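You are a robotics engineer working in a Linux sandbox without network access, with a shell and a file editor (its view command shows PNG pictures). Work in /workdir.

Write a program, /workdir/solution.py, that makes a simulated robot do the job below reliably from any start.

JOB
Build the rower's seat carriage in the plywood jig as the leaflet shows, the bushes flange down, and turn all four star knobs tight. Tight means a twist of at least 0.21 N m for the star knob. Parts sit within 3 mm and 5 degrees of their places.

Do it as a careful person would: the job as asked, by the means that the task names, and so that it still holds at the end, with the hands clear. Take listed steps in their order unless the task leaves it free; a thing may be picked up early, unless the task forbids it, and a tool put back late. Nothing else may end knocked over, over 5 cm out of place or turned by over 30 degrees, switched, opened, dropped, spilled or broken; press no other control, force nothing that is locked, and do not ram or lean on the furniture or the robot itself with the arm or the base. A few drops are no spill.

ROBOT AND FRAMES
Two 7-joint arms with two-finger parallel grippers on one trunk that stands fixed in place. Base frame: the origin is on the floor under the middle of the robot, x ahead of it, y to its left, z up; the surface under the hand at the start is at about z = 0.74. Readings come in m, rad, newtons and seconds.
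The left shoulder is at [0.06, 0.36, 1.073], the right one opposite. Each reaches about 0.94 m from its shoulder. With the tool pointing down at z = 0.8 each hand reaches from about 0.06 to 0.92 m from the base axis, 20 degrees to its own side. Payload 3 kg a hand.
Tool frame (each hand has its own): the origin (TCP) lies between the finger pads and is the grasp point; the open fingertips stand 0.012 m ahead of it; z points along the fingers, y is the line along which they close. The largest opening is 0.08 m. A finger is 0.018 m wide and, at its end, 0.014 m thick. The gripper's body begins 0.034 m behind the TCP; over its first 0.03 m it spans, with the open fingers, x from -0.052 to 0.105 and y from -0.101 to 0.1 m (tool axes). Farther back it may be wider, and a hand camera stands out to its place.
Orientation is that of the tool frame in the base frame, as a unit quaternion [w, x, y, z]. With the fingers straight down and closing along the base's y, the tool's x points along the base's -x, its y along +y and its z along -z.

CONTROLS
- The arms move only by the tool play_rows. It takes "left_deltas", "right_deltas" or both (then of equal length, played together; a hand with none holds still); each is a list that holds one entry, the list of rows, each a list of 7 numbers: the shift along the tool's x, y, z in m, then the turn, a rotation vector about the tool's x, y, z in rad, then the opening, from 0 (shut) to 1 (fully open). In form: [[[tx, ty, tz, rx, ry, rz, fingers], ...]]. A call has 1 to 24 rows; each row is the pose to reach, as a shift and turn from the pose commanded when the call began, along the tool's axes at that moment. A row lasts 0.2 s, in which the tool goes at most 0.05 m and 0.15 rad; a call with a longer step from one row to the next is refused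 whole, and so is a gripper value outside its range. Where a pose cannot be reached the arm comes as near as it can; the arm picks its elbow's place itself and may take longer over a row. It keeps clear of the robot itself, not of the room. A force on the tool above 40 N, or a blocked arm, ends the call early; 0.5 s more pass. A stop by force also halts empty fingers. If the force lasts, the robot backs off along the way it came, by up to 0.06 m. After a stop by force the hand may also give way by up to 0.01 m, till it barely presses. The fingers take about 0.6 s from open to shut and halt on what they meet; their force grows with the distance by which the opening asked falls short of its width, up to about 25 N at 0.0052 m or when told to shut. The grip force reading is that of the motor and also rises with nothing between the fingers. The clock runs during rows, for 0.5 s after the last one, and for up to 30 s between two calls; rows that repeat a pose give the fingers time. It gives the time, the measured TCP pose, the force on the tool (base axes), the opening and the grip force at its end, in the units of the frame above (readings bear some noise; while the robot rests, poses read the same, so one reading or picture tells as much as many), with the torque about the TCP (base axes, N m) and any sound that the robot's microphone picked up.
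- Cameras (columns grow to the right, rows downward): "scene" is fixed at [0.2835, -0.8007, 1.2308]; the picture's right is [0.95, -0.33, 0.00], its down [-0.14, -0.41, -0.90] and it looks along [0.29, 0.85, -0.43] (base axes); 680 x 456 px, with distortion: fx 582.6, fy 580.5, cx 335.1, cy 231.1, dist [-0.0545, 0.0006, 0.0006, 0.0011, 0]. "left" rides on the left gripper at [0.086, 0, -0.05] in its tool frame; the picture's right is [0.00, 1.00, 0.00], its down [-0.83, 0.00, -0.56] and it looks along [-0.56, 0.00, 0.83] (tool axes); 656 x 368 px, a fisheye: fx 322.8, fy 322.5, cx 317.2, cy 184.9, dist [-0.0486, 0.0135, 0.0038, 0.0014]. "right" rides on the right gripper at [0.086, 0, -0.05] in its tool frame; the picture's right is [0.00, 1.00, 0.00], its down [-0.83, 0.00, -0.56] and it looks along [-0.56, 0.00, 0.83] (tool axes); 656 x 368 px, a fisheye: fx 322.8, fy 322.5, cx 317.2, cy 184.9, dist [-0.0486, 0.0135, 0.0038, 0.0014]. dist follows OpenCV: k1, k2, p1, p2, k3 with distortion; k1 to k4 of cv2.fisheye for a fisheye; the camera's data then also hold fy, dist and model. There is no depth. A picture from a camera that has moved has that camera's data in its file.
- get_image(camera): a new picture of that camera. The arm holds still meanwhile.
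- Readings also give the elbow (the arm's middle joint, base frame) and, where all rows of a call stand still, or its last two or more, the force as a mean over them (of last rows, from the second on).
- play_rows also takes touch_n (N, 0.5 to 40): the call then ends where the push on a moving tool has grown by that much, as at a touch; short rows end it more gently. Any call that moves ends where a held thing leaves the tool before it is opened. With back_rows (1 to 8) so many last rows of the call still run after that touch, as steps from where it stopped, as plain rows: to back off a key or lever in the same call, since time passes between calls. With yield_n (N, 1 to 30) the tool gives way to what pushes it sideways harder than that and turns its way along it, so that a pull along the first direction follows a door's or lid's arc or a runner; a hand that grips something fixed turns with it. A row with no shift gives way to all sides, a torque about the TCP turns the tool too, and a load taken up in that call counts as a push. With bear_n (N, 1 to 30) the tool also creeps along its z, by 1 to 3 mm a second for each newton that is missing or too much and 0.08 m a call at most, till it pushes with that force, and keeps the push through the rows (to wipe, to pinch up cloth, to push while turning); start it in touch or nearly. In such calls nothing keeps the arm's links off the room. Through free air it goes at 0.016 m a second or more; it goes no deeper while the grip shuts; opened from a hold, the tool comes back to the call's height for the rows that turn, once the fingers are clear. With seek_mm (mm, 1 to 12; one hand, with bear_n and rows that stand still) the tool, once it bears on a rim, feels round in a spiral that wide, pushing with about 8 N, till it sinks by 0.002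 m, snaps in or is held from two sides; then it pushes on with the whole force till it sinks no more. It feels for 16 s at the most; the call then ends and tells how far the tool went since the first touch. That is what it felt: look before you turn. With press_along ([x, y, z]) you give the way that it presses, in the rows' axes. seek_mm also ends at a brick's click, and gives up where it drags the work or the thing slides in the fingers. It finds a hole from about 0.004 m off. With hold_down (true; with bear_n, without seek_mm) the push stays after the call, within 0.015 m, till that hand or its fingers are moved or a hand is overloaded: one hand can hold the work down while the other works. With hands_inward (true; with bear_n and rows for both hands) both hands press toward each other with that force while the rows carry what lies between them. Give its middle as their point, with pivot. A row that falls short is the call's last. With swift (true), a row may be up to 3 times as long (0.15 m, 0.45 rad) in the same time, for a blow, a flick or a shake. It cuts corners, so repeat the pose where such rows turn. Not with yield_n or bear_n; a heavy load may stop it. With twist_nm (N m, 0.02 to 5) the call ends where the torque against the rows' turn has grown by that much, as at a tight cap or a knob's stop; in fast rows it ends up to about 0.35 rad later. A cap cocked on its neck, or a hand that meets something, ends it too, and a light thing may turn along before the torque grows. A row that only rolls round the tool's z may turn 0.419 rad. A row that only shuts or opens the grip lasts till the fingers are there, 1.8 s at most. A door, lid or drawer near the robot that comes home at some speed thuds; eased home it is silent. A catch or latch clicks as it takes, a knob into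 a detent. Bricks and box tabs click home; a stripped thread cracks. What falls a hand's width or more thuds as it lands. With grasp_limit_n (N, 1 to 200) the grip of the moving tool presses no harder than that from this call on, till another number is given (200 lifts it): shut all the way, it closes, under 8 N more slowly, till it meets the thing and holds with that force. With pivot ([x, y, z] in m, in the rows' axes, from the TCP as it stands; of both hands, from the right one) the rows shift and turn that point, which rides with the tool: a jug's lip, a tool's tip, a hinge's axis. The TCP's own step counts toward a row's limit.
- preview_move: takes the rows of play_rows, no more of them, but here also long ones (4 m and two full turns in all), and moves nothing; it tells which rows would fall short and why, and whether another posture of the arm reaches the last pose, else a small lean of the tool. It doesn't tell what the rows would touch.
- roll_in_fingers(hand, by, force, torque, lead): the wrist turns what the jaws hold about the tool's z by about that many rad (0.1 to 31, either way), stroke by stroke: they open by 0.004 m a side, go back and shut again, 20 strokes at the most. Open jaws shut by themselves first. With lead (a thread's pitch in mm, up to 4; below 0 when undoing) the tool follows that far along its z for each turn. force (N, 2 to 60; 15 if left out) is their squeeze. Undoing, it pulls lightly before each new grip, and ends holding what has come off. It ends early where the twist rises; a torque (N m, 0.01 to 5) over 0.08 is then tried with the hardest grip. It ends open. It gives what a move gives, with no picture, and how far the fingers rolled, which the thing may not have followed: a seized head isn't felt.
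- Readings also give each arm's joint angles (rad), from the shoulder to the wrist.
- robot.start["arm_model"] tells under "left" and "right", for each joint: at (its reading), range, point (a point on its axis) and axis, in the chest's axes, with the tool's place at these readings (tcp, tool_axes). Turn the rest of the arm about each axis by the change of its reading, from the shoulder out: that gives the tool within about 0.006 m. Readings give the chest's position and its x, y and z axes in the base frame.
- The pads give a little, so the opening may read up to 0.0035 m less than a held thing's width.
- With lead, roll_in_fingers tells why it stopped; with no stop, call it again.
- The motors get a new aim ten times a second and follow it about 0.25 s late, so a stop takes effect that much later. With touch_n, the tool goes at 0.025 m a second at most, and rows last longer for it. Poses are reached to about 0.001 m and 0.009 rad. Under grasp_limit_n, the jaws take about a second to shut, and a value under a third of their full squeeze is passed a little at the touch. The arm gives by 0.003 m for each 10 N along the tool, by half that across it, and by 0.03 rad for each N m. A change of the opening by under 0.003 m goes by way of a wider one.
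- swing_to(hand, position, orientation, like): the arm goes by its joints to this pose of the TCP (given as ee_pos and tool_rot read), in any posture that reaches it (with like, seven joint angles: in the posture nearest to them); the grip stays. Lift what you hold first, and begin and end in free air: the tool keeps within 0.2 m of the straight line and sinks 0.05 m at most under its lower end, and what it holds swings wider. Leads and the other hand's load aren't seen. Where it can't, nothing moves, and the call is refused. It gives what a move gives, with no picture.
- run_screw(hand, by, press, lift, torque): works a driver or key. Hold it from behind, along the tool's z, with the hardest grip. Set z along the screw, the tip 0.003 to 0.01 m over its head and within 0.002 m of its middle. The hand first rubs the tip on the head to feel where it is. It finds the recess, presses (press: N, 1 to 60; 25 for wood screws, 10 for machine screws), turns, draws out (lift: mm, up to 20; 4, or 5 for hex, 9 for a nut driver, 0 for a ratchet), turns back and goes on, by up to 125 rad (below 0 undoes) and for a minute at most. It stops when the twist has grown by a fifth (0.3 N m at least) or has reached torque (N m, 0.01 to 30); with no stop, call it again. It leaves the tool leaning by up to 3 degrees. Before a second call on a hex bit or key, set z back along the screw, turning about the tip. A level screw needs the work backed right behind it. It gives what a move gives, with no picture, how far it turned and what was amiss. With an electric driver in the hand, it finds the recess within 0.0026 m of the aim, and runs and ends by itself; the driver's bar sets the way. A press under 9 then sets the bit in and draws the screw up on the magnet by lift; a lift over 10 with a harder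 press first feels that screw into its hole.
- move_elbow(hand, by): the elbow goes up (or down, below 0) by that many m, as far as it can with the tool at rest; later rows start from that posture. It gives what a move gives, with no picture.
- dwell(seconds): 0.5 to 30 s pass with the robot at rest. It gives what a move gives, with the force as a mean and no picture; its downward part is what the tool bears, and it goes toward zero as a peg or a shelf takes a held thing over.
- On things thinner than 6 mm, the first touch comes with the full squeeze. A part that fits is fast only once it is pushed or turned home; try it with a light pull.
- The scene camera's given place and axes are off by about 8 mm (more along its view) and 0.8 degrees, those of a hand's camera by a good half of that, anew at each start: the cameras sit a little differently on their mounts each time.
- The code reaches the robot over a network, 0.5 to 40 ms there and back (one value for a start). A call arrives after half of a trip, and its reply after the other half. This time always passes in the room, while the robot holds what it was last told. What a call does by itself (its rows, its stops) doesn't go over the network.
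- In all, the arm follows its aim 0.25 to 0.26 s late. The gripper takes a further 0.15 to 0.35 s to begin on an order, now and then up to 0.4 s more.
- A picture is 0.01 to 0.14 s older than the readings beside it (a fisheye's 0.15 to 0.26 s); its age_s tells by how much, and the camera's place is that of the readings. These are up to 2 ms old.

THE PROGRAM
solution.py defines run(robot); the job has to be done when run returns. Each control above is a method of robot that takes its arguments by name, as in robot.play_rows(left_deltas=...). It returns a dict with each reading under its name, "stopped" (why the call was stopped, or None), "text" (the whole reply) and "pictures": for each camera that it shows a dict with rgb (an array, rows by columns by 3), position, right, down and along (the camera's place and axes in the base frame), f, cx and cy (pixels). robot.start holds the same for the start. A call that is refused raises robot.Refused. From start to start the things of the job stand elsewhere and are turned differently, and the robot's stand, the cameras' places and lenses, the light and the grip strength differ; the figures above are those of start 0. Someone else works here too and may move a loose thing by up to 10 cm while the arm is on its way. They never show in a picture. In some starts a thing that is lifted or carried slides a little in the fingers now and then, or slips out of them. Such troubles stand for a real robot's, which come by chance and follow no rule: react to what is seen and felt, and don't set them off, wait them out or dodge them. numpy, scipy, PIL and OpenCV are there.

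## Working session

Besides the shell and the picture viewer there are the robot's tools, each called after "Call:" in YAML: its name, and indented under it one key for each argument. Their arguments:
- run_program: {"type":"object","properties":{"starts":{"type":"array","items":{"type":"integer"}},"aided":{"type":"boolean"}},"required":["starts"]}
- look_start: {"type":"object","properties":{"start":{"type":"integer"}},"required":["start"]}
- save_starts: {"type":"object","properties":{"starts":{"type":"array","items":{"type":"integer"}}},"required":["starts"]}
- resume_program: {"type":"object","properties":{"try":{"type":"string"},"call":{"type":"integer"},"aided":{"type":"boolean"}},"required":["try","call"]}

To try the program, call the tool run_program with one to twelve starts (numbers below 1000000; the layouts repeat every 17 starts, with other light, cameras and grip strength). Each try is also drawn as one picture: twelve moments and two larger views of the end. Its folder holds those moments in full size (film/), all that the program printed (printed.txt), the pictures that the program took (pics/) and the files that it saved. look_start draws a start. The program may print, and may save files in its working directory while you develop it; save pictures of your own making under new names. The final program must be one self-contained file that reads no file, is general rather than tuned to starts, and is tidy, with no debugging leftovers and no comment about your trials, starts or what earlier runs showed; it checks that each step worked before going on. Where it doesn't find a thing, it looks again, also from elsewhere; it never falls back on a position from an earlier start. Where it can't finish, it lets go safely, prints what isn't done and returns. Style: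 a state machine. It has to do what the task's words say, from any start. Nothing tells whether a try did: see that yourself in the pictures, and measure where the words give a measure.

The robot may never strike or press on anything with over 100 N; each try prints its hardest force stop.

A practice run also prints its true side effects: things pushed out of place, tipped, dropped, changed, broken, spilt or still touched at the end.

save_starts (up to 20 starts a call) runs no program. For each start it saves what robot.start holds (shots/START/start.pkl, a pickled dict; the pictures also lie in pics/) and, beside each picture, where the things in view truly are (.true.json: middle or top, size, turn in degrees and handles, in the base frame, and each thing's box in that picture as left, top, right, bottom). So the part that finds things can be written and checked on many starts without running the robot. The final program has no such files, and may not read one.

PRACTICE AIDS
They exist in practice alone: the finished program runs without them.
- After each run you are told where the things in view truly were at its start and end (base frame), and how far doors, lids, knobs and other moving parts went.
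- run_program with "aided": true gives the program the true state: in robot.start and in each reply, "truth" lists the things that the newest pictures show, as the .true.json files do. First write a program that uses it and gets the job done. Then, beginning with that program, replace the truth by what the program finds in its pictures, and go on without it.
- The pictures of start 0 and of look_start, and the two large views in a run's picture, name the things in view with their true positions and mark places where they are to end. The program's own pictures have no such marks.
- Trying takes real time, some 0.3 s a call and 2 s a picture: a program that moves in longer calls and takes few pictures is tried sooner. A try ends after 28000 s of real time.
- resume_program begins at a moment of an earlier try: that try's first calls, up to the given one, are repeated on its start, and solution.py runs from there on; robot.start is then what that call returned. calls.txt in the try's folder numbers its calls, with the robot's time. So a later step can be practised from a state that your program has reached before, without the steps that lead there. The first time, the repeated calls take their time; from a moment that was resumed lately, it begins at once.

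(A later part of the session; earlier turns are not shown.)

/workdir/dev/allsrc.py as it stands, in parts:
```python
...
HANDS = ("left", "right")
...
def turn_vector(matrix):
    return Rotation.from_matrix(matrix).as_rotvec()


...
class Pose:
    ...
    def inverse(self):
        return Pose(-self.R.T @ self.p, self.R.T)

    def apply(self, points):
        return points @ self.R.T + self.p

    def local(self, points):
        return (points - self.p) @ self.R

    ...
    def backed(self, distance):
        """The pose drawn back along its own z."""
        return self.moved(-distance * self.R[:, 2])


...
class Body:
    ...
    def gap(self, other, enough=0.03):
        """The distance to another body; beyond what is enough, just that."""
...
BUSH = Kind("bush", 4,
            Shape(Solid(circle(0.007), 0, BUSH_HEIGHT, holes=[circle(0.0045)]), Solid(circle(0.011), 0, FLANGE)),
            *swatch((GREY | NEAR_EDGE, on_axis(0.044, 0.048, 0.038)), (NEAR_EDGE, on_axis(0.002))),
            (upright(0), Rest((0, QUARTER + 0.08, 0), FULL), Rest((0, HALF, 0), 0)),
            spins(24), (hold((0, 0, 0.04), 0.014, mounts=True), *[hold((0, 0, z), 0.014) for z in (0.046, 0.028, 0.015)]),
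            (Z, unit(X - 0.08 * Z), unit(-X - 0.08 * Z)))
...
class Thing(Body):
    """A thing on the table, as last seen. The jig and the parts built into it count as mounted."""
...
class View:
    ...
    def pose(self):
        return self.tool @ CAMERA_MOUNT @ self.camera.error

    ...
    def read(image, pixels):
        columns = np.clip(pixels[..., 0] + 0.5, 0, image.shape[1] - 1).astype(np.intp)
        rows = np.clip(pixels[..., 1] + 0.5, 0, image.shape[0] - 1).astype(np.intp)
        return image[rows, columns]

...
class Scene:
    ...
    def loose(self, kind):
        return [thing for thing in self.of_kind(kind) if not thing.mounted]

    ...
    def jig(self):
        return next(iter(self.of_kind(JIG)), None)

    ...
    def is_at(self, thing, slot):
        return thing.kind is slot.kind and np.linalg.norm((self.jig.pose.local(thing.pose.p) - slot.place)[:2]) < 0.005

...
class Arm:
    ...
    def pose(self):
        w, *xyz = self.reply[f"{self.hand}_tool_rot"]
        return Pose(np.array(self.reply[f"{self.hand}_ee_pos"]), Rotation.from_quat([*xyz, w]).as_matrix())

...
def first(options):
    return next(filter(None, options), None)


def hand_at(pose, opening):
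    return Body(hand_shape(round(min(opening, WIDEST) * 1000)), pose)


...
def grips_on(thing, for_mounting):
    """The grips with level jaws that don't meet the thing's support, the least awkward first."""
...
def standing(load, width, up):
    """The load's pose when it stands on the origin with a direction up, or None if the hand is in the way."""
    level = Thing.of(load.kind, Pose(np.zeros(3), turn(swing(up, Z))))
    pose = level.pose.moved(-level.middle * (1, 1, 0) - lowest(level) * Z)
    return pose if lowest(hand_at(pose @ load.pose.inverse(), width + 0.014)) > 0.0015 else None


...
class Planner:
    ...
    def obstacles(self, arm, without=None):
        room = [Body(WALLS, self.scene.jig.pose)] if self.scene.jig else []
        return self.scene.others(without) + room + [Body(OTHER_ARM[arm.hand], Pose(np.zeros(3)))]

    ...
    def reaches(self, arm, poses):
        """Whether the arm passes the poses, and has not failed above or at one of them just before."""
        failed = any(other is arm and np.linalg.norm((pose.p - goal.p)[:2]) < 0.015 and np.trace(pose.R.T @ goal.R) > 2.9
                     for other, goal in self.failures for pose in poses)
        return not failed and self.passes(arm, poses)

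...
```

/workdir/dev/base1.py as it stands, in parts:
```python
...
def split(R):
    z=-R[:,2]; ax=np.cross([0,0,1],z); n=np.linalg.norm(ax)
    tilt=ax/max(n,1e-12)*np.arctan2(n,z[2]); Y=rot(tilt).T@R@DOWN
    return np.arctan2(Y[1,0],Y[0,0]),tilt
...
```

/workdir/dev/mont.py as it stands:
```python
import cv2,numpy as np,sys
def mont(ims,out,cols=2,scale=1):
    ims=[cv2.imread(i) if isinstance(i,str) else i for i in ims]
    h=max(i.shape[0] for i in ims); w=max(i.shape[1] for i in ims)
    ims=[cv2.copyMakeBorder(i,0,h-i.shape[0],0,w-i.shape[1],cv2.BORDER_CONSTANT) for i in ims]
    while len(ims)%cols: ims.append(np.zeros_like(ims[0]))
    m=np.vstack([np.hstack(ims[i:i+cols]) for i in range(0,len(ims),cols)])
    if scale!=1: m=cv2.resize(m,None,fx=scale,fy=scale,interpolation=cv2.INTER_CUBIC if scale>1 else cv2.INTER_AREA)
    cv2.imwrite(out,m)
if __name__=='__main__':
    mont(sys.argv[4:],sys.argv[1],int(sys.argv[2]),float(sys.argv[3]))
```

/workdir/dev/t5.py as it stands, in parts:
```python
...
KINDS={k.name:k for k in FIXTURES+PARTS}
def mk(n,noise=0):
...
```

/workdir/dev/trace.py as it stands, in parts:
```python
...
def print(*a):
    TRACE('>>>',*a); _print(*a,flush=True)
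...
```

```bash
cd /workdir; cat dev/trace.py dev/build.py dev/util.py dev/t5.py dev/t9.py dev/t11.py; ls runs | tail -15; ls runs/013_start19
```

```text
import time,pickle,inspect
np.set_printoptions(precision=4,suppress=True,linewidth=200)
_T0=time.time(); _LOG=[]; _STATE={}; _CALLS=[]
_LIMIT=4500
def TRACE(*a):
    def f(x):
        if isinstance(x,np.ndarray): return str(np.round(x,1 if np.abs(x).max()>3 else 3))
        if isinstance(x,float): return f'{x:.3g}'
        if isinstance(x,tuple): return '('+' '.join(map(f,x))+')'
        return str(x)
    _STATE['out'].write(' '.join([f'[{time.time()-_T0:4.0f} v{len(_LOG)} c{len(_CALLS)}]',*map(f,a)])+'\n'); _STATE['out'].flush()
_print=print
def print(*a):
    TRACE('>>>',*a); _print(*a,flush=True)
class _Robot:
    def __init__(self,r): self.r=r; self.start=r.start; self.Refused=r.Refused
    def __getattr__(self,name):
        def call(**k):
            if time.time()-_T0>_LIMIT: raise SystemExit('watchdog')
            rec=dict(name=name,args=k,stack=[f.function for f in inspect.stack(0)[1:7]]); _CALLS.append(rec)
            r=getattr(self.r,name)(**k)
            rec.update({a:b for a,b in r.items() if a not in('pictures','arm_model','truth')})
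            return r
        return call
def _look2(self):
    self.rest()
    r=self.robot.get_image(camera=self.hand); d=dict(r['pictures'][self.hand]); p=self.pose; del d['rgb']
    d.update(name=inspect.stack(0)[1].function,stack=[f.function for f in inspect.stack(0)[1:5]],cam=self.hand,tool=(p.p,p.R),opening=self.opening,truth=r.get('truth'),err=(self.camera.error.p,self.camera.error.R),
             load=(self.load.kind.name,self.load.pose.p,self.load.pose.R) if self.load else None,q=self.angles,call=len(_CALLS),
             things=[(t.kind.name,t.pose.p,t.pose.R,t.mounted,t.score) for t in _STATE['job'].scene.things])
    _LOG.append(d)
    return View(r['pictures'][self.hand],self.camera,p.p,self.opening)
Arm.look=_look2
def run(robot):
    _STATE['out']=open('trace.txt','w')
    job=_STATE['job']=Job(_Robot(robot))
    try: job.run()
    finally:
        print('end',round(time.time()-_T0),job.arm.reply['clock'],'troubles',job.troubles)
        pickle.dump(_LOG,open('log.pkl','wb')); pickle.dump(_CALLS,open('calls.pkl','wb'))
import sys,glob
def build(files,out):
    open(out,'w').write('\n\n'.join(open(f).read() for f in files))
if __name__=='__main__':
    build(sys.argv[2:],sys.argv[1])
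import os; os.environ["OMP_NUM_THREADS"]="1"; os.environ["OPENBLAS_NUM_THREADS"]="1"
import sys,pickle,glob,time,os,importlib,numpy as np,cv2
sys.path.insert(0,'/workdir/dev')
from mont import mont
np.set_printoptions(precision=4,suppress=True,linewidth=170)
src=''.join(open(f).read()+'\n\n' for f in sorted(glob.glob('/workdir/src/m*.py')))
exec(compile(src,'allsrc','exec'))
open('/workdir/dev/allsrc.py','w').write(src)
def loadviews(run):
    L=pickle.load(open(glob.glob(f'/workdir/runs/{run}/log.pkl')[-1],'rb')); cams={h:Camera() for h in HANDS}; vs=[]
    for d in L:
        if d['cam']=='scene': continue
        v=View(d,cams[d['cam']],np.array(d['tool'][0]),d.get('opening',0.08)); v.d=d; v.name=d['name']; vs.append(v)
    return vs,cams
def truth(vs):
    T={}
    for v in vs:
        for t in v.d.get('truth') or []: T[(t['name'],tuple(t['centre']))]=t
    return list(T.values())
def overlay(v,bodies,scale=2,at=None,half=60,gain=1.0):
    im=np.clip(v.d['rgb'][...,::-1]*float(gain),0,255).astype(np.uint8); o=np.zeros(2)
    if at is not None:
        c=v.project(at).round().astype(int); o=c-half
        im=cv2.getRectSubPix(im,(2*half+1,2*half+1),tuple(map(float,c)))
    im=cv2.resize(im,None,fx=scale,fy=scale,interpolation=cv2.INTER_CUBIC)
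    for b in bodies:
        ol=v.outline(b,[x for x in bodies if x is not b])
        if ol is None: continue
        for p in (ol.pixels-o+0.5)*scale-0.5: cv2.circle(im,tuple((p*16).astype(int)),12 if scale<3 else 18,(0,255,0),-1,cv2.LINE_AA,4)
    return im
def mosaic(vs,z=0.74,x=(0.2,1.15),y=(-0.75,0.8),res=0.0012):
    Xg,Yg=np.meshgrid(np.arange(x[1],x[0],-res),np.arange(y[1],y[0],-res),indexing='ij'); P=np.stack([Xg,Yg,np.full_like(Xg,z)],-1)
    best=np.full(Xg.shape,1e9); out=np.zeros((*Xg.shape,3),np.float32)
    for v in vs:
        uv=v.project(P).astype(np.float32); d=np.linalg.norm(P-v.pose.p,axis=-1)+10*~v.read(v.usable,uv)
        im=cv2.remap(v.colour,uv[...,0],uv[...,1],cv2.INTER_LINEAR); m=(d<best)&(d<5); out[m]=im[m]; best[m]=d[m]
    return np.clip(out*128,0,255).astype(np.uint8)[...,::-1].copy()
KN={'flanged bush':BUSH,'large roller':LARGE_ROLLER,'small roller':SMALL_ROLLER,'seat block':BLOCK,'cover plate':COVER,'star knob':KNOB,'peg board':PEG_BOARD,'plate rest':PLATE_REST,'leaflet':LEAFLET,'axle plate':JIG}
def calibrated(run):
    vs,cams=loadviews(run); T=truth(vs)
    J=[np.array(t['centre']) for t in T if t['name']=='axle plate'][0]
    jig=Thing.of(JIG,Pose(J*[1,1,0]+[0,0,0.74]))
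    for h in HANDS:
        cv=[v for v in vs if v.name=='cal' and v.camera is cams[h]]
        if cv: fit(jig,cv,[0.01,0.01,0.001,1e-4,1e-4,0.05],reaches=(14,10,6,4,3,2,2,1.5,1.5),camera=cams[h])
    return vs,cams,T,jig
def true_thing(t):
    k=KN[t['name']]; yaw=np.radians(t['yaw'])+(0 if k in(KNOB,) else np.pi/2)
    if k is LEAFLET: yaw=np.radians(t['yaw'])+np.pi/2
    c=np.array(t['centre']); P=k.resting(k.rests[0],yaw,c*[1,1,0]+[0,0,t['foot_top_z'][0] if k is not JIG else 0.74])
    th=Thing.of(k,P); th.pose=P.moved((c-th.middle)*[1,1,0]); return th
def TRACE(*a): print(*a)
cv2.setNumThreads(1)
from util import *
FAILS=[]
class Rb:
    class Refused(Exception): pass
KINDS={k.name:k for k in FIXTURES+PARTS}
def mk(n,noise=0):
    rb=Rb(); rb.start=pickle.load(open(f'/workdir/shots/{n}/start.pkl','rb')); job=Job(rb)
    job.scene.things=[Thing.of(KINDS[k],Pose(p,R)) for k,p,R in pickle.load(open(f'/workdir/dev/scene_{n}.pkl','rb'))]
    job.scene.jig.mounted=True
    rng=np.random.default_rng(noise)
    for t in job.scene.things if noise else ():
        if not t.mounted: t.pose=t.pose.turned(Z*rng.normal()*0.02/(1+t.shape.radius*50),t.middle).moved(rng.normal(size=3)*[0.001,0.001,0])
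    for a in job.arms: tele(a,a.park)
    return job
def tele(a,P):
    a.reply=dict(a.reply); q=a.kinematics.solve(P); a.aim=P
    if q is not None: a.reply[a.hand+'_joint angles']=q
def go(job,a,P,tag,out):
    r=job.planner.route(a,P)
    if r is None: out.append(f'NOROUTE:{tag}'); FAILS.append((a.hand,a.aim,P,list(job.scene.things),a.load,a.angles))
    elif len(r)>3: out.append(f'via:{tag}')
    tele(a,P)
def play(job):
    out=[]
    for it in range(24):
        slots=job.due()
        if not slots: break
        t=time.time(); p=job.rescue(); res=bool(p); p=p or first(job.next_pick(slots,m) for m in (ROOMY,TIGHT))
        if not p: out.append('STUCK '+slots[0].kind.name); break
        a=p.arm
        if a is not job.arm: go(job,job.arm,job.arm.park,'park',out); job.arm=a
        yaw=a.kinematics.yaw_and_lean(p.grip.tool)[0]; v=first(v for v in islice(job.planner.vantages(a,p.thing.anchor,yaw+0.7*np.sign(-0.8*SIDE[a.hand]-yaw)),3) if job.can_travel(a,v))
        if v is None: out.append('novantage')
        else: go(job,a,v,'vantage',out)
        go(job,a,p.grip.tool.backed(0.06),'hover',out)
        if not job.planner.again(p): out.append('AGAINFAIL')
        job.scene.things.remove(p.thing); a.load=p.grip.load; a.reply=dict(a.reply); a.reply[a.hand+'_opening']=p.grip.width; tele(a,p.grip.tool.moved(0.03*Z))
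        k=p.thing.kind; m=k is slots[0].kind and job.planner.mounting(a,a.load,p.grip.width,slots); mg=round(p.margin*1000)
        if m:
            slot,seat=m; go(job,a,seat.moved((STUD_TOP-slot.place[2]+0.022)*Z),'mount',out); th=carried(a.load,seat); th.mounted=slot.tight=True; slot.part=th; a.load=None; job.scene.things.append(th); tele(a,seat.moved((0.87-seat.p[2])*Z))
            out.append(k.name.split()[0][:2]+a.hand[0].upper()+(str(mg) if mg<12 else '')+('' if p.for_mounting else '*'))
        else:
            spots=job.planner.free_spots(a.aim.p,None)
            tools=chain(*(job.planner.put_downs(a,a.load,p.grip.width,up,spots,job.empty_slots(k) if sl else None) for up,sl in ways_to_stand(k)))
            tool=first(tool for tool in islice(tools,8) if job.can_travel(a,tool.moved(0.03*Z)))
            if tool is None: out.append('NOPUT'); break
            go(job,a,tool.moved(0.03*Z),'put',out); th=carried(a.load,tool); a.load=None; job.scene.things.append(th); tele(a,tool.backed(0.05))
            out.append(f"[{'rescue ' if res else ''}{k.name} {a.hand} m{mg} {p.thing.middle[:2].round(2)} tilt {np.degrees(np.arccos(min(1,-p.grip.tool.R[2,2]))):.0f}->{np.degrees(np.arccos(min(1,-tool.R[2,2]))):.0f} at {th.middle[:2].round(2)} up {th.pose.R[2,2]:.1f} {time.time()-t:.0f}s]")
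    go(job,job.arm,job.arm.park,'park',out)
    return out
if __name__=='__main__':
    for n in sys.argv[1:]:
        t=time.time(); out=play(mk(*map(int,n.split(':')))); print(n,f'{time.time()-t:.0f}s',' '.join(out),flush=True)
from t5 import *
L=pickle.load(open(f'/workdir/runs/012_start5/log.pkl','rb'))
for i in (57,59,85,120):
    job=mk(5); job.scene.things=[Thing(KINDS[k].shape,Pose(p,R),KINDS[k],s,m) for k,p,R,m,s in L[i]['things']]; pl=job.planner; a=job.arms[0]
    for th in job.scene.things:
        if th.kind in (KNOB,BUSH) and th.pose.R[2,2]<0.95:
            res=[]
            for g in grips_on(th,False):
                obs=pl.obstacles(a,th); op=g.width+0.008
                gaps=[min((hand_at(g.tool.backed(b),op).gap(o,0.02),getattr(getattr(o,'kind',None),'name','x')) for o in obs) for b in (0,0.025)]
                st=[bool(standing(g.load,g.width,up)) for up in th.kind.stands]
                if any(st) and min(gaps)[0]>-0.003: res.append((round(min(gaps)[0]*1000,1),min(gaps)[1],round(g.back*1000,1),round(np.degrees(np.arccos(-g.tool.R[2,2]))),g.width,g.load.pose.local(np.zeros(3)).round(3),st,pl.reaches(a,[g.tool]),round(hand_at(g.tool,op).gap(th)*1000,1)))
            print(i,th.kind.name,th.middle,th.pose.R[:,2],len(res))
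            for r in sorted(res,key=lambda r:-r[0])[:5]: print('    ',r)
from t5 import *
def views_of(L):
    cams={h:Camera() for h in HANDS}; vs=[]
    for d in L:
        v=View(d,cams[d['cam']],np.array(d['tool'][0]),d['opening']) ; vs.append(v)
    for h in HANDS: cams[h].error=Pose(*[d for d in L if d['cam']==h][-1]['err'])
    return vs
def scene_of(d):
    sc=Scene(); sc.things=[Thing(KINDS[k].shape,Pose(p,R),KINDS[k],s,m) for k,p,R,m,s in d['things']]; return sc
if __name__=='__main__':
  for run,n in (('011_start13',146),('012_start16',110),('012_start2',110),('012_start5',121)):
    L=pickle.load(open(f'/workdir/runs/{run}/log.pkl','rb'))[:n]; vs=views_of(L); out={}
    groups=[]; i=0
    while i<len(L):
        j=i+1
        if L[i]['name']=='survey':
            while j<len(L) and L[j]['name']=='survey': j+=1
            groups.append(('survey',j-1,vs[i:j]))
        elif L[i]['name']=='inspect' and i+1<len(L): groups.append(('single',i+1,vs[i:j]))
        i=j
    for tag,i,g in groups:
        sc=scene_of(L[i]); slots=leaflet_steps()
        for s in slots: s.part=first(t for t in sc.things if t.mounted and sc.is_at(t,s)); s.tight=True
        und=[s for s in slots if not s.done]
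        if tag=='survey': g=best_views(g,sc.jig.pose.p[None],6)[0]; sc.jig.mounted=True; sc.follow_jig(g)
        for s in slots:
            if und and s.kind is und[0].kind:
                out.setdefault((tag,s.kind.name,s.done),[]).append(round(float(sc.at_slot(s,g).score),2))
    print(run)
    for k,v in out.items(): print('  ',k,v)
    del L,vs,groups
012_start2
012_start5
012_start7
013_start17
013_start18
013_start19
013_start20
013_start22
013_start23
013_start24
013_start25
013_start29
013_start31
013_start32
013_start33
calls.pkl
calls.txt
film
film.png
log.pkl
pics
printed.txt
solution.py
trace.txt
```

```bash
cd /workdir; cat runs/013_start19/trace.txt | cut -c1-260; ls runs/013_start19/pics | head -5; ls runs/013_start19/pics | wc -l
```

```text
[  25 v8 c26] elbow 0.291 [ 0.073  0.653  0.492  1.663 -0.37   0.922 -0.892] [0.66  0.04  0.901] 29.8
[  25 v8 c27]   now 0.188 [ 0.206  0.616  0.33   1.67  -0.244  0.899 -0.965] [0.66  0.04  0.901] 30.9
[  37 v11 c36] jig [0.657 0.    0.74 ] [ 0.    -0.     0.001] [0.697] 10
[  37 v11 c36] elbow 0.229 [ 0.168  0.572  0.433  1.834 -0.771  0.602 -1.988] [ 0.65  -0.     0.907] 39.4
[  38 v11 c37]   now 0.115 [ 0.351  0.536  0.227  1.85  -0.606  0.543 -2.082] [ 0.65  -0.     0.907] 41.7
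[  70 v21 c69] jig [0.657 0.    0.74 ] [ 0.    -0.    -0.001] [0.692] 10
[  70 v21 c69] elbow -0.215 [ 0.187  0.56   0.414  1.845 -0.754  0.595 -1.993] [0.647 0.001 0.907] 80.8
[  71 v21 c70]   now -0.0951 [ 0.387  0.527  0.19   1.861 -0.578  0.532 -2.094] [0.647 0.001 0.906] 82.9
[  92 v28 c92] elbow 0.221 [ 0.166  0.648 -0.363  1.347  0.18   1.433 -0.204] [ 0.727 -0.43   0.988] 108
[  93 v28 c93]   now 0.221 [ 0.166  0.648 -0.363  1.347  0.18   1.433 -0.204] [ 0.727 -0.43   0.988] 109
[ 102 v31 c103] elbow 0.209 [ 0.201  0.84   0.278  1.004 -0.108  1.548  0.428] [0.726 0.092 0.988] 121
[ 103 v31 c104]   now 0.209 [ 0.201  0.84   0.278  1.004 -0.108  1.548  0.428] [0.726 0.092 0.988] 122
[ 128 v39 c128] follow jig [-0.041 -0.25   0.001] 0.332 [0.706] [0.699]
[ 128 v39 c128] slot bush [ 0. -0.  6.] 0.102
[ 129 v39 c128] slot bush [ 0.  -0.1  4.1] 0.141
[ 129 v39 c128] slot bush [-0.1 -0.1  4.8] 0.19
[ 129 v39 c128] slot bush [-0.  -0.1  7.6] 0.198
[ 266 v39 c128] survey 18 (leaflet [0.972 0.092 0.873] 0.808) (cover plate [ 0.889 -0.341  0.759] 0.793) missing ['plate rest']
[ 281 v40 c131] elbow 0.201 [ 0.147  0.949  0.248  1.056 -0.482  1.225 -1.258] [0.808 0.181 0.905] 180
[ 281 v40 c132]   now 0.201 [ 0.147  0.949  0.248  1.056 -0.482  1.225 -1.258] [0.808 0.181 0.905] 180
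[ 293 v41 c135] approach star knob [0.805 0.173 0.751] 0.783 0.791 0.774
[ 299 v41 c142] grasp left (-2.45 [ 0.084 -0.101  0.   ]) margin 0.012 False [-0.151 -0.     0.142] 0.0313
[ 302 v42 c145] load [-1.077  0.095  0.571] [ 0.     0.003 -0.001] [0.718] 1.27
[ 302 v42 c145] set down star knob [0.461 0.04  0.764] (-0.654 [ 0.08   0.104 -0.   ])
[ 302 v42 c145] elbow 0.325 [ 0.014  1.061  0.372  1.208 -0.555  0.892 -1.909] [0.804 0.173 0.795] 199
[ 303 v42 c146]   now 0.198 [ 0.106  1.037  0.23   1.213 -0.403  0.86  -1.974] [0.805 0.172 0.795] 200
[ 307 v42 c148] touched [-0.321  0.677  0.4  ]
[ 314 v43 c154] elbow -0.237 [ 0.258 -0.819 -0.246  2.819 -0.199  1.131  0.176] [ 0.361 -0.36   1.051] 117
[ 314 v43 c155]   now -0.0481 [ 0.052 -0.796 -0.051  2.822 -0.04   1.115  0.038] [ 0.362 -0.36   1.051] 216
[ 316 v43 c156] off [ 3.6 -0.8  3.3] {}
[ 321 v45 c161] approach star knob [ 0.791 -0.008  0.751] 0.827 0.836 0.819
[ 326 v45 c170] grasp right (0.907 [ 0.103 -0.081  0.   ]) margin 0.012 False [ 0.227  0.    -0.097] 0.0282
[ 329 v46 c173] load [-2.185  0.165  2.155] [-0.    -0.018  0.001] [0.911] 3.33
[ 329 v46 c173] set down star knob [0.46  0.2   0.762] (0.785 [ 0.093 -0.093  0.   ])
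[ 329 v46 c173] elbow -0.242 [ 0.307  1.227  0.255  0.88  -0.218  0.942 -0.405] [ 0.79  -0.009  0.792] 239
[ 330 v46 c174]   now -0.242 [ 0.307  1.227  0.255  0.88  -0.218  0.942 -0.405] [ 0.79  -0.009  0.792] 241
[ 334 v46 c176] touched [-0.599  0.401  0.3  ]
[ 341 v47 c182] off [-4.2  0.3 -2.2] {}
[ 352 v49 c188] approach star knob [0.701 0.182 0.76 ] 0.779 0.702 0.856
[ 358 v49 c198] grasp left (0.829 [ 0. -0.  0.]) margin 0.005 False [-0.04   0.     0.399] 0.0281
[ 361 v50 c201] load [-1.09   0.127  0.39 ] [-0.    -0.013  0.   ] [0.784] 1.34
[ 362 v50 c201] set down star knob [0.5   0.12  0.765] (-0.785 [ 0. -0.  0.])
[ 366 v50 c203] touched [-0.272  0.272 -0.199]
[ 382 v53 c214] approach bush [0.717 0.266 0.775] 0.496 0.647 0.344
[ 388 v53 c223] grasp left (-0.0476 [ 0.  0. -0.]) margin 0.012 False [-0.33  -0.    -0.102] 0.0137
[ 394 v54 c227] load [-0.387  0.041 -0.649] [ 0.001  0.011 -0.   ] [0.6] 0.996
[ 400 v54 c232] felt [0.548 0.091 0.495]
[ 403 v55 c237] inspect bush [0.107 0.168 0.766] 0.676
[ 410 v57 c243] approach bush [0.777 0.082 0.766] 0.695 0.613 0.777
[ 414 v57 c250] grasp left (-0.557 [-0.  0.  0.]) margin 0.012 False [0.306 0.    0.101] 0.0129
[ 419 v58 c254] load [ 0.015  0.078 -0.584] [ 0.001  0.01  -0.   ] [0.6] 0.748
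[ 428 v58 c261] felt [ 0.226 -0.361  0.492]
[ 431 v59 c266] inspect bush [0.037 0.104 0.92 ] 0.675
[ 438 v61 c272] approach bush [0.816 0.416 0.766] 0.538 0.506 0.57
[ 441 v61 c279] grasp left (-0.0111 [-0.  0.  0.]) margin 0.012 False [-0.222  0.    -0.099] 0.013
[ 446 v61 c281] >>> In carry: the bush left the fingers.
[ 481 v75 c328] off [-3.6 -1.6 -2.6] {}
[ 484 v76 c331] off [-4.  -0.7 -0. ] {}
[ 489 v79 c339] follow jig [-0.006 -0.248  0.   ] 0.4 [0.704] [0.699]
[ 490 v79 c339] slot bush [-0.  -0.1  3.6] 0.157
[ 490 v79 c339] slot bush [ 0.  -0.1  6.3] 0.22
[ 570 v79 c339] survey 18 (leaflet [0.972 0.091 0.873] 0.783) (cover plate [ 0.889 -0.341  0.759] 0.813) (star knob [0.46 0.2  0.75] 0.801) (bush [0.686 0.028 0.77 ] 0.626) missing ['plate rest']
[ 588 v81 c346] approach bush [0.719 0.473 0.766] 0.598 0.615 0.581
[ 594 v81 c356] grasp left (-0.126 [-0.  0.  0.]) margin 0.012 False [0.196 0.    0.099] 0.0131
[ 601 v82 c360] load [-0.126  0.086 -0.782] [ 0.     0.021 -0.   ] [0.57] 1.15
[ 609 v82 c368] felt [ 0.552 -0.246  0.296]
[ 613 v83 c373] inspect bush [0.045 0.056 0.91 ] 0.724
[ 620 v83 c373] >>> No bush can be picked as things stand.
[ 646 v92 c401] off [-2.2  1.2 -4.2] {}
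[ 647 v92 c402] off [-1.2 -4.7 -1.5] {}
[ 649 v93 c405] off [-2.4 -4.7 -4.1] {}
[ 654 v95 c411] off [-4.5 -1.5 -2. ] {}
[ 657 v96 c414] off [-2.6 -5.3  0.3] {}
[ 659 v97 c417] off [-3.7 -6.4 -0.7] {}
[ 661 v98 c420] off [-2.  -4.6 -1.8] {}
[ 663 v99 c423] off [-3.9 -3.9 -0.7] {}
[ 665 v100 c426] off [-4.5 -2.7 -2. ] {}
[ 668 v101 c428] follow jig [ 0.334 -0.379  0.001] 0.833 [0.709] [0.7]
[ 668 v101 c428] slot bush [0.1 0.  5.1] 0.175
[ 675 v101 c428] survey 18 (leaflet [0.972 0.092 0.873] 0.813) (cover plate [ 0.889 -0.341  0.759] 0.803) (star knob [0.46 0.2  0.75] 0.795) (bush [0.686 0.028 0.77 ] 0.636) missing ['plate rest']
[ 681 v101 c428] >>> No bush can be picked as things stand.
[ 687 v101 c429] off [-1.3 -4.1 -3.1] {}
[ 689 v102 c432] off [ 0.3 -3.3 -2.5] {}
[ 696 v105 c441] off [-1.4 -4.2 -0.6] {}
[ 699 v106 c444] off [-1.2 -6.  -0.3] {}
[ 701 v107 c447] off [-5.4 -7.8 -0.3] {}
[ 703 v108 c450] off [ 0.8  4.1 -1. ] {}
[ 732 v119 c483] follow jig [ 0.215 -0.482  0.   ] 0.556 [0.706] [0.696]
[ 732 v119 c483] slot bush [0.133 0.028 2.35 ] 0.197
[ 740 v119 c483] survey 18 (leaflet [0.972 0.092 0.873] 0.817) (cover plate [ 0.889 -0.34   0.759] 0.804) (bush [0.686 0.028 0.77 ] 0.627) missing ['plate rest']
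[ 746 v119 c483] >>> No bush can be picked as things stand.
[ 772 v128 c512] off [ 1.6  3.9 -1.8] {}
[ 774 v129 c515] off [ 2.4  4.3 -2.9] {}
[ 776 v130 c518] off [ 2.342  2.825 -2.006] {}
[ 782 v132 c524] off [ 3.5  3.  -3.1] {}
[ 783 v133 c527] off [ 2.   3.3 -3.6] {}
[ 786 v134 c530] off [ 1.4  2.8 -3.4] {}
[ 792 v137 c538] follow jig [ 0.075 -0.363  0.   ] 0.379 [0.712] [0.7]
[ 792 v137 c538] slot bush [ 0.06  -0.005  2.704] 0.201
[ 799 v137 c538] survey 18 (leaflet [0.972 0.092 0.873] 0.799) (cover plate [ 0.888 -0.341  0.759] 0.815) (star knob [0.46  0.2   0.751] 0.8) (bush [0.686 0.028 0.77 ] 0.632) missing ['plate rest']
[ 805 v137 c538] >>> No bush can be picked as things stand.
[ 809 v137 c540] off [4.3 3.7 0.1] {}
[ 809 v137 c540] >>> Not done: bush, large roller, large roller, small roller, small roller, seat block, cover plate, star knob, star knob, star knob, star knob.
[ 809 v137 c540] >>> end 809 749 troubles 1
000_left.json
000_left.png
000_right.json
000_right.png
000_scene.json
280
```

View /workdir/runs/013_start19/film.png

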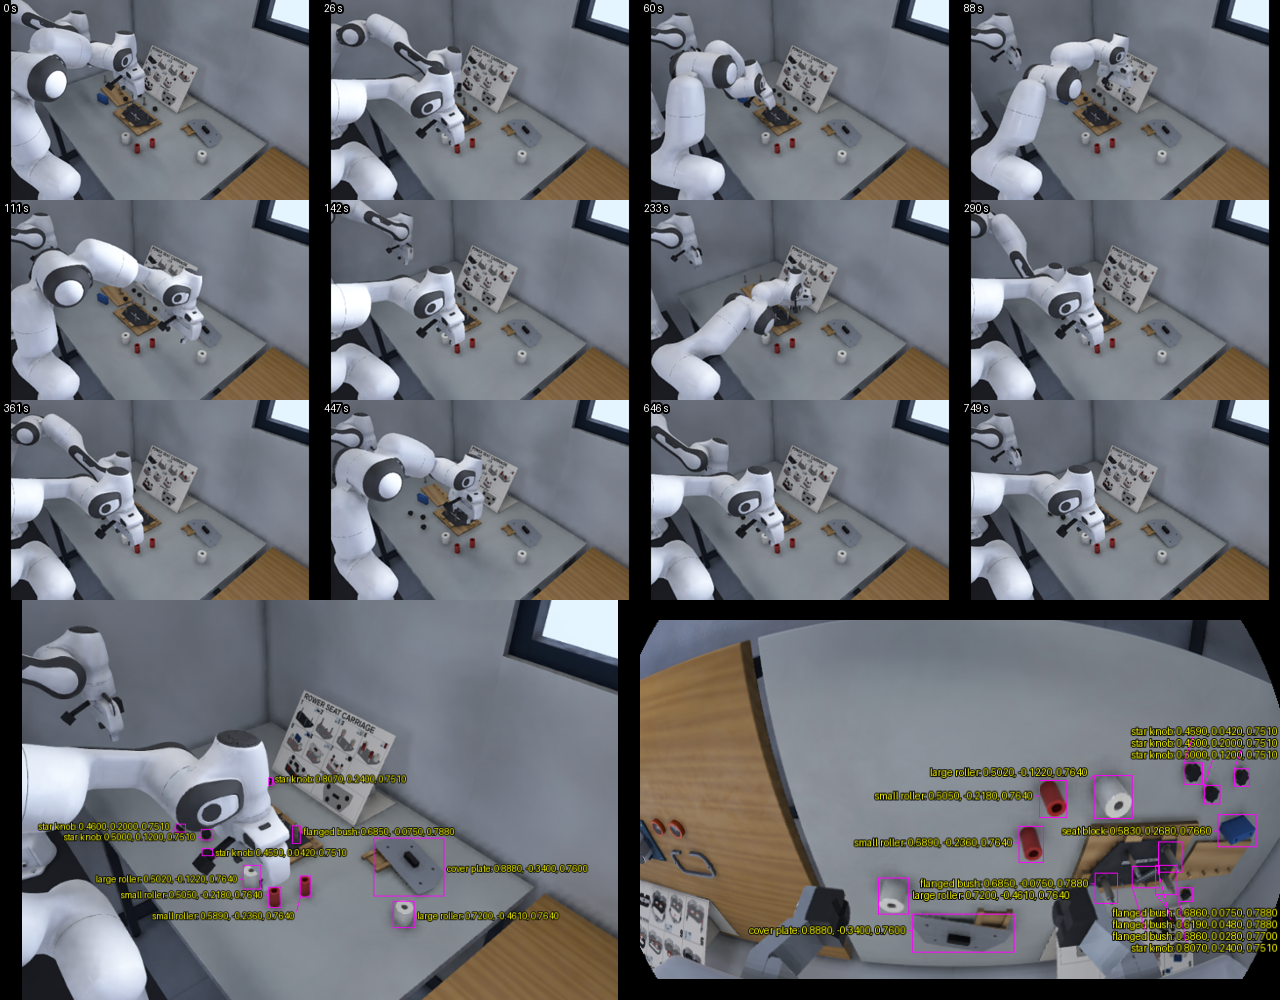

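```bash
cd /workdir; cat > dev/t12.py <<'E'
from t5 import *
def load(run):
    L=pickle.load(open(f'/workdir/runs/{run}/log.pkl','rb')); return L
def job_at(run,i,n):
    L=load(run); job=mk(n); job.scene.things=[Thing(KINDS[k].shape,Pose(p,R),KINDS[k],s,m) for k,p,R,m,s in L[i]['things']]
    for s in job.slots: s.part=first(t for t in job.scene.things if t.mounted and job.scene.is_at(t,s))
    return job
if __name__=='__main__':
    job=job_at('013_start19',100,2); pl=job.planner; a=job.arms[0]; jig=job.scene.jig
    for th in job.scene.loose(BUSH):
        print(jig.pose.local(th.pose.p),jig.pose.local(th.pose.apply(0.052*Z)),th.pose.R[:,2])
        res=[]
        for g in grips_on(th,False):
            obs=pl.obstacles(a,th); op=g.width+0.008
            gaps=[min((hand_at(g.tool.backed(b),op).gap(o,0.02),getattr(getattr(o,'kind',None),'name','x')) for o in obs) for b in (0,0.025)]
            st=[bool(standing(g.load,g.width,up)) for up in th.kind.stands]
            if any(st): res.append((round(min(gaps)[0]*1000,1),min(gaps)[1],round(g.back*1000,1),round(np.degrees(np.arccos(-g.tool.R[2,2]))),g.tool.R[:,0].round(1),g.load.pose.local(np.zeros(3)).round(3),st,[pl.reaches(a,[g.tool]) for a in job.arms],round(hand_at(g.tool,op).gap(th)*1000,1)))
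        for r in sorted(res,key=lambda r:-r[0])[:15]: print('    ',r)
E
cd dev; python3 t12.py; cd ..; python3 - <<'E'
import cv2,glob
fs=sorted(glob.glob('/workdir/runs/013_start19/pics/*.png'))
print(fs[80:90])
E
```

```text
[0.041  0.0045 0.0327] [0.0169 0.0503 0.0283] [-0.4635  0.882  -0.0854]
     (np.float64(-7.3), 'jig', 7.0, 12, array([-0.5,  0.9, -0.2]), array([0.007, 0.   , 0.016]), [False, True, False], [True, True], np.float64(3.4))
     (np.float64(-7.7), 'jig', np.float64(9.1), 18, array([ 0.4, -0.8, -0.3]), array([-0.008, -0.   ,  0.043]), [False, False, True], [False, True], np.float64(4.0))
     (np.float64(-8.5), 'jig', np.float64(5.7), 12, array([-0.5,  0.9, -0.2]), array([ 0.006, -0.   ,  0.016]), [False, True, False], [True, True], np.float64(3.4))
     (np.float64(-9.5), 'jig', np.float64(7.5), 10, array([ 0.5, -0.9, -0.2]), array([-0.007,  0.   ,  0.038]), [False, False, True], [False, True], np.float64(3.9))
     (np.float64(-10.4), 'jig', np.float64(5.7), 5, array([-0.5,  0.9, -0.1]), array([ 0.006, -0.   ,  0.028]), [False, True, False], [True, True], np.float64(4.0))
     (np.float64(-10.4), 'jig', 7.0, 5, array([-0.5,  0.9, -0.1]), array([ 0.007, -0.   ,  0.028]), [False, True, False], [True, True], np.float64(4.2))
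     (np.float64(-10.4), 'jig', np.float64(8.6), 18, array([ 0.4, -0.8, -0.3]), array([-0.008,  0.   ,  0.037]), [False, False, True], [False, True], np.float64(3.9))
     (np.float64(-10.5), 'jig', np.float64(8.0), 10, array([-0.5,  0.9,  0.2]), array([ 0.008, -0.   ,  0.044]), [False, True, False], [True, True], np.float64(4.0))
     (np.float64(-10.5), 'jig', np.float64(8.0), 10, array([ 0.5, -0.9, -0.2]), array([-0.008,  0.   ,  0.044]), [False, False, True], [False, True], np.float64(4.0))
     (np.float64(-10.6), 'jig', np.float64(4.3), 3, array([-0.5,  0.9,  0. ]), array([0.004, 0.   , 0.014]), [False, True, False], [True, True], np.float64(3.0))
     (np.float64(-10.6), 'jig', np.float64(4.3), 3, array([ 0.5, -0.9, -0. ]), array([-0.004, -0.   ,  0.014]), [False, False, True], [False, True], np.float64(3.0))
     (np.float64(-10.6), 'jig', np.float64(4.6), 5, array([-0.5,  0.9, -0.1]), array([ 0.005, -0.   ,  0.015]), [False, True, False], [True, True], np.float64(3.9))
     (np.float64(-10.6), 'jig', np.float64(4.6), 5, array([ 0.5, -0.9,  0.1]), array([-0.005,  0.   ,  0.015]), [False, False, True], [False, True], np.float64(3.9))
     (np.float64(-10.6), 'jig', np.float64(5.4), 3, array([-0.5,  0.9,  0. ]), array([ 0.005, -0.   ,  0.027]), [False, True, False], [True, True], np.float64(3.9))
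     (np.float64(-10.6), 'jig', np.float64(5.3), 10, array([-0.5,  0.9,  0.2]), array([ 0.005, -0.   ,  0.014]), [False, True, False], [True, True], np.float64(2.0))
['/workdir/runs/013_start19/pics/376_right.png', '/workdir/runs/013_start19/pics/379_right.png', '/workdir/runs/013_start19/pics/384_left.png', '/workdir/runs/013_start19/pics/387_left.png', '/workdir/runs/013_start19/pics/402_left.png', '/workdir/runs/013_start19/pics/415_left.png', '/workdir/runs/013_start19/pics/418_left.png', '/workdir/runs/013_start19/pics/422_left.png', '/workdir/runs/013_start19/pics/425_left.png', '/workdir/runs/013_start19/pics/428_left.png']
```

```bash
cd /workdir; cat > dev/a7.py <<'E'
from util import *
def P(c,h):
    w,*xyz=c[h+'_tool_rot']; return Pose(np.array(c[h+'_ee_pos']),Rotation.from_quat([*xyz,w]).as_matrix())
D=[]
for r in sorted(glob.glob('/workdir/runs/013_*')):
    C=pickle.load(open(r+'/calls.pkl','rb'))
    for a,b in zip(C,C[1:]):
        if a['name']=='play_rows' and b['name']=='dwell' and not a.get('stopped') and 'touch_n' not in a['args']:
            h='left' if 'left_deltas' in a['args'] else 'right'
            d=P(a,h).inverse()@P(b,h); D.append((np.linalg.norm(d.p)*1000,np.linalg.norm(turn_vector(d.R))*1000))
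D=np.array(D); print(len(D),np.percentile(D,[50,90,99,100],axis=0))
E
cd dev; python3 a7.py; grep -n -B6 -A6 blocked ../runs/013_start33/trace.txt | cut -c1-330; grep -n -B4 -A3 'met something' ../runs/013_start18/trace.txt | cut -c1-250;  grep -n -B4 -A1 'no clear way' ../runs/013_start22/trace.txt | cut -c1-250
```

```text
2756 [[ 0.3     1.9976]
 [ 0.728   4.4728]
 [ 1.3132  7.2106]
 [ 1.8466 10.1756]]
47-[ 522 v57 c256] load [-0.637  0.16   0.076] [-0.001  0.015  0.001] [0.606] 1.05
48-[ 523 v57 c256] set down bush [ 0.499 -0.     0.78 ] (-4.44e-16 [-0.    -0.262  0.   ])
49-[ 526 v57 c257] off [-2.988 -2.6    0.802] {}
50-[ 528 v57 c258] touched [ 0.512 -1.2   -0.398]
51-[ 532 v58 c263] elbow -0.241 [ 1.311  0.483 -0.534  2.318  0.197  0.22   0.661] [ 0.485 -0.002  0.827] 370
52-[ 532 v58 c264]   now -0.186 [ 1.18   0.45  -0.433  2.321 -0.021  0.213  0.824] [ 0.485 -0.002  0.826] 371
53:[ 534 v58 c265] >>> In approach: the left arm stopped on its way: stopped in row 17 (left hand): the arm was blocked; the commanded pose is now the measured one.
54-[ 535 v58 c267] elbow 0.426 [ 0.518 -0.819 -0.468  2.806 -0.38   1.119  0.351] [0.372 0.348 1.04 ] 377
55-[ 536 v58 c268]   now 0.199 [ 0.269 -0.757 -0.23   2.819 -0.183  1.068  0.185] [0.372 0.348 1.04 ] 378
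56-[ 553 v64 c287] off [-5.2  4.1  1.3] {}
57-[ 565 v68 c300] off [3.5 2.4 0.6] {}
58-[ 572 v71 c309] off [ 2.1  1.4 -3.6] {}
59-[ 577 v73 c315] off [ 5.7  0.9 -2.6] {}
110-[1089 v93 c554] approach star knob [0.776 0.27  0.751] 0.791 0.779 0.803
111-[1092 v93 c561] grasp left (0.051 [ 0.  0. -0.]) margin 0.012 False [-0.096  0.     0.301] 0.0302
112-[1099 v94 c565] load [ 2.536 -0.157 -1.038] [-0.    -0.096 -0.001] [0.266] 4.37
113-[1102 v95 c568] load [3.6 0.1 0.2] [-0.     0.023  0.001] [0.355] 3.85
114:[1103 v95 c569] >>> In mount: the star knob met something above its place.
115-[1107 v96 c572] load [ 2.555 -0.077 -2.034] [-0.    -0.127  0.   ] [0.331] 5.55
116-[1107 v96 c572] set down star knob [0.776 0.27  0.757] (0.051 [ 0.  0. -0.])
117-[1110 v96 c574] touched [-0.3  0.9  6.5]
175-[1045 v167 c773] follow jig [-0.137 -0.237  0.   ] 0.451 [0.681] [0.675]
176-[1045 v167 c773] slot seat block [0.031 0.012 1.233] -0.00288
177-[1049 v167 c773] survey 18 (leaflet [0.924 0.101 0.873] 0.792) (cover plate [ 0.674 -0.278  0.759] 0.895) missing ['plate rest']
178-[1052 v167 c775] off [-0.6  3.1  3.7] {}
179:[1057 v168 c777] >>> In approach: the left arm has no clear way to [0.562 0.333 0.838].
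180-[1058 v168 c778] off [-0.4  3.2  4. ] {'touch_n': 10}
--
194-[1099 v185 c836] off [-2.5 -0.5 -3.4] {}
195-[1101 v186 c838] follow jig [-0.195 -0.435  0.001] 0.624 [0.685] [0.677]
196-[1101 v186 c838] slot seat block [ 0.3  0.  17.5] 0.0179
197-[1104 v186 c838] survey 18 (leaflet [0.925 0.103 0.873] 0.831) (cover plate [ 0.673 -0.278  0.759] 0.911) missing ['plate rest']
198:[1111 v187 c842] >>> In approach: the left arm has no clear way to [0.547 0.342 0.837].
199-[1116 v188 c848] elbow -0.548 [ 0.946  0.693 -0.918  1.525  0.553  1.456 -0.066] [0.674 0.19  0.992] 1.15e+03
--
214-[1149 v203 c898] off [-2.2 -3.1  1.6] {}
215-[1153 v205 c903] follow jig [-0.052 -0.428  0.   ] 0.619 [0.689] [0.679]
216-[1153 v205 c903] slot seat block [0.2 0.1 9.9] -0.0133
217-[1156 v205 c903] survey 18 (leaflet [0.924 0.102 0.873] 0.76) (cover plate [ 0.674 -0.278  0.759] 0.898) missing ['plate rest']
218:[1165 v206 c907] >>> In approach: the left arm has no clear way to [0.525 0.356 0.837].
219-[1170 v207 c913] elbow -0.353 [ 0.869  0.501 -0.773  1.707  0.38   1.34  -0.024] [0.647 0.222 0.991] 1.23e+03
```

```bash
cd /workdir/dev; cat > a8.py <<'E'
from util import *
C=pickle.load(open('/workdir/runs/013_start33/calls.pkl','rb'))
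for c in C[262:268]:
    print(c['name'],c['stack'][:4],c.get('clock'),c.get('left_ee_pos'),c.get('left_joint angles'),c.get('left_elbow'),c.get('left_ft_force'),c.get('stopped'))
print(C[264]['text']); print(np.array(C[264]['args']['left_deltas'][0]).round(3))
print(open('/workdir/runs/013_start33/trace.txt').read()[:600])
# elbow extremes
for r in sorted(glob.glob('/workdir/runs/013_*')):
    C=pickle.load(open(r+'/calls.pkl','rb')); jy=[l for l in open(r+'/trace.txt') if '] jig' in l][0].split('[')[2].split()[1]
    E=np.array([c['left_elbow'] for c in C if 'left_elbow' in c]); i=E[:,1].argmax()
    print(r[-7:],jy,E[i],np.sort(E[:,1])[-40::8], max(np.linalg.norm(c.get(h+'_ft_force',0)) for c in C for h in HANDS).round(1))
E
python3 a8.py
```

```text
get_image ['_look2', 'set_down', 'attempt', 'run'] None None None None None None
move_elbow ['call', 'raise_elbow', 'travel', 'travel'] 370.8 [0.4851, -0.0015, 0.8265] [1.18, 0.45, -0.433, 2.321, -0.021, 0.213, 0.824] [0.1694, 0.1859, 1.3241] [0.6, 0.5, 0.3] None
play_rows ['call', 'play', 'move', 'travel'] 375.5 [0.3725, 0.3487, 1.0401] [0.518, -0.82, -0.468, 2.806, -0.38, 1.119, 0.351] [-0.077, 0.4833, 1.341] [-0.2, -0.3, -0.3] stopped in row 17 (left hand): the arm was blocked; the commanded pose is now the measured one
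play_rows ['call', 'play', 'feel', 'withdraw'] 376.3 [0.3723, 0.3485, 1.04] [0.518, -0.819, -0.468, 2.806, -0.38, 1.119, 0.351] [-0.0786, 0.4831, 1.3434] [0.9, -0.3, 0.3] None
play_rows ['call', 'play', 'open_to', 'recover'] 377.0 [0.3724, 0.3485, 1.0401] [0.518, -0.819, -0.468, 2.806, -0.38, 1.119, 0.351] [-0.0786, 0.4831, 1.3434] [0.8, 0.1, 0.9] None
move_elbow ['call', 'raise_elbow', 'travel', 'view_from'] 378.2 [0.3722, 0.3484, 1.04] [0.269, -0.757, -0.23, 2.819, -0.183, 1.068, 0.185] [-0.0859, 0.4186, 1.3543] [0.3, -0.4, -0.1] None
clock: 375.5
left_ee_pos: [0.3725, 0.3487, 1.0401]
left_tool_rot: [0.004, 0.003, 1.0, 0.001]
left_ft_force: [-0.2, -0.3, -0.3]
left_ft_torque: [-0.04, 0.01, 0.02]
left_opening: 0.0797
left_gripper_force: 0.1
left_joint angles: [0.518, -0.82, -0.468, 2.806, -0.38, 1.119, 0.351]
left_elbow: [-0.077, 0.4833, 1.341]
right_ee_pos: [0.3618, -0.3607, 1.0497]
right_tool_rot: [-0.001, 0.0, 1.0, 0.0]
right_ft_force: [0.2, -0.3, 0.0]
right_ft_torque: [0.02, 0.06, -0.01]
right_opening: 0.08
right_gripper_force: 0.0
right_joint angles: [0.023, -0.792, -0.024, 2.824, -0.019, 1.11, 0.014]
right_elbow: [-0.1088, -0.3672, 1.3539]
left joints allow a turn about the tool's z of: [4.538, -2.967]
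the left forearm leant on something, up to 41 N
chest position: [0.0002, 0.0001, 1.073]
chest axes: [[1.0, 0.0001, -0.0004], [-0.0001, 1.0, 0.0], [0.0004, 0.0, 1.0]]
stops so far: 1
stopped in row 17 (left hand): the arm was blocked; the commanded pose is now the measured one
[[-0.014  0.033 -0.012 -0.     0.     0.     1.   ]
 [-0.029  0.067 -0.024 -0.     0.     0.     1.   ]
 [-0.043  0.1   -0.036 -0.     0.     0.     1.   ]
 [-0.057  0.134 -0.048 -0.     0.     0.     1.   ]
 [-0.072  0.167 -0.06  -0.     0.     0.     1.   ]
 [-0.086  0.201 -0.073 -0.     0.     0.     1.   ]
 [-0.086  0.201 -0.073 -0.002  0.133  0.     1.   ]
 [-0.086  0.201 -0.073 -0.004  0.267  0.     1.   ]
 [-0.086  0.201 -0.073 -0.004  0.267  0.002  1.   ]
 [-0.067  0.22  -0.095 -0.004  0.267  0.002  1.   ]
 [-0.049  0.24  -0.117 -0.004  0.267  0.002  1.   ]
 [-0.03   0.26  -0.139 -0.004  0.267  0.002  1.   ]
 [-0.012  0.28  -0.161 -0.004  0.267  0.002  1.   ]
 [ 0.007  0.3   -0.183 -0.004  0.267  0.002  1.   ]
 [ 0.026  0.32  -0.205 -0.004  0.267  0.002  1.   ]
 [ 0.044  0.34  -0.227 -0.004  0.267  0.002  1.   ]
 [ 0.063  0.36  -0.249 -0.004  0.267  0.002  1.   ]]
[  27 v8 c26] elbow 0.253 [ 0.236  0.705  0.396  1.539 -0.307  0.96  -0.876] [ 0.659 -0.011  0.901] 32.7
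[  27 v8 c27]   now 0.1 [ 0.422  0.67   0.162  1.546 -0.12   0.935 -0.979] [ 0.659 -0.011  0.901] 33.8
[  36 v11 c36] jig [ 0.657 -0.05   0.74 ] [-0.     0.    -0.001] [0.674] 10
[  60 v18 c59] elbow -0.219 [ 0.051  0.564  0.417  1.782 -0.288  0.859 -1.002] [ 0.658 -0.091  0.901] 73.2
[  60 v18 c60]   now -0.109 [ 0.229  0.531  0.215  1.787 -0.141  0.84  -1.091] [ 0.658 -0.091  0.901] 74.4
[  70 v21 c69] jig [ 0.657 -0.05   0.741] [ 0.     0.    -0.002] [0.675] 10
[ 100 v30 c99] off [-0.8  
start17 0.05 [0.3241 0.4207 1.2476] [0.4116 0.4116 0.4135 0.4135 0.4178] 17.3
start18 0.1 [0.2792 0.4431 1.3012] [0.3899 0.4076 0.4244 0.4367 0.4417] 4.8
start19 0. [-0.1094  0.4012  1.3479] [0.3995 0.3999 0.3999 0.3999 0.4002] 2.0
start20 0.05 [0.3528 0.4682 1.1642] [0.3944 0.3976 0.4066 0.4421 0.4641] 15.7
start22 0.1 [-0.0002  0.4941  1.3648] [0.4342 0.4569 0.4569 0.4569 0.4569] 10.4
start23 -0.1 [-0.106   0.428   1.3479] [0.4266 0.4266 0.4266 0.427  0.4274] 3.7
start24 -0.05 [0.3784 0.4242 1.118 ] [0.3754 0.3811 0.3862 0.3874 0.3963] 11.1
start25 0.1 [0.3593 0.4583 1.1669] [0.4357 0.4373 0.4457 0.4494 0.452 ] 13.2
start29 0.1 [0.3191 0.4824 1.2343] [0.4221 0.4245 0.4283 0.4324 0.4768] 3.3
start31 -0.1 [-0.1149  0.388   1.3489] [0.3763 0.3765 0.3765 0.3765 0.379 ] 11.7
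start32 0. [0.105  0.4328 1.3899] [0.3794 0.3817 0.3819 0.3866 0.4022] 7.5
start33 -0.05 [-0.077   0.4833  1.341 ] [0.4155 0.4155 0.4155 0.4155 0.4155] 4.5
```

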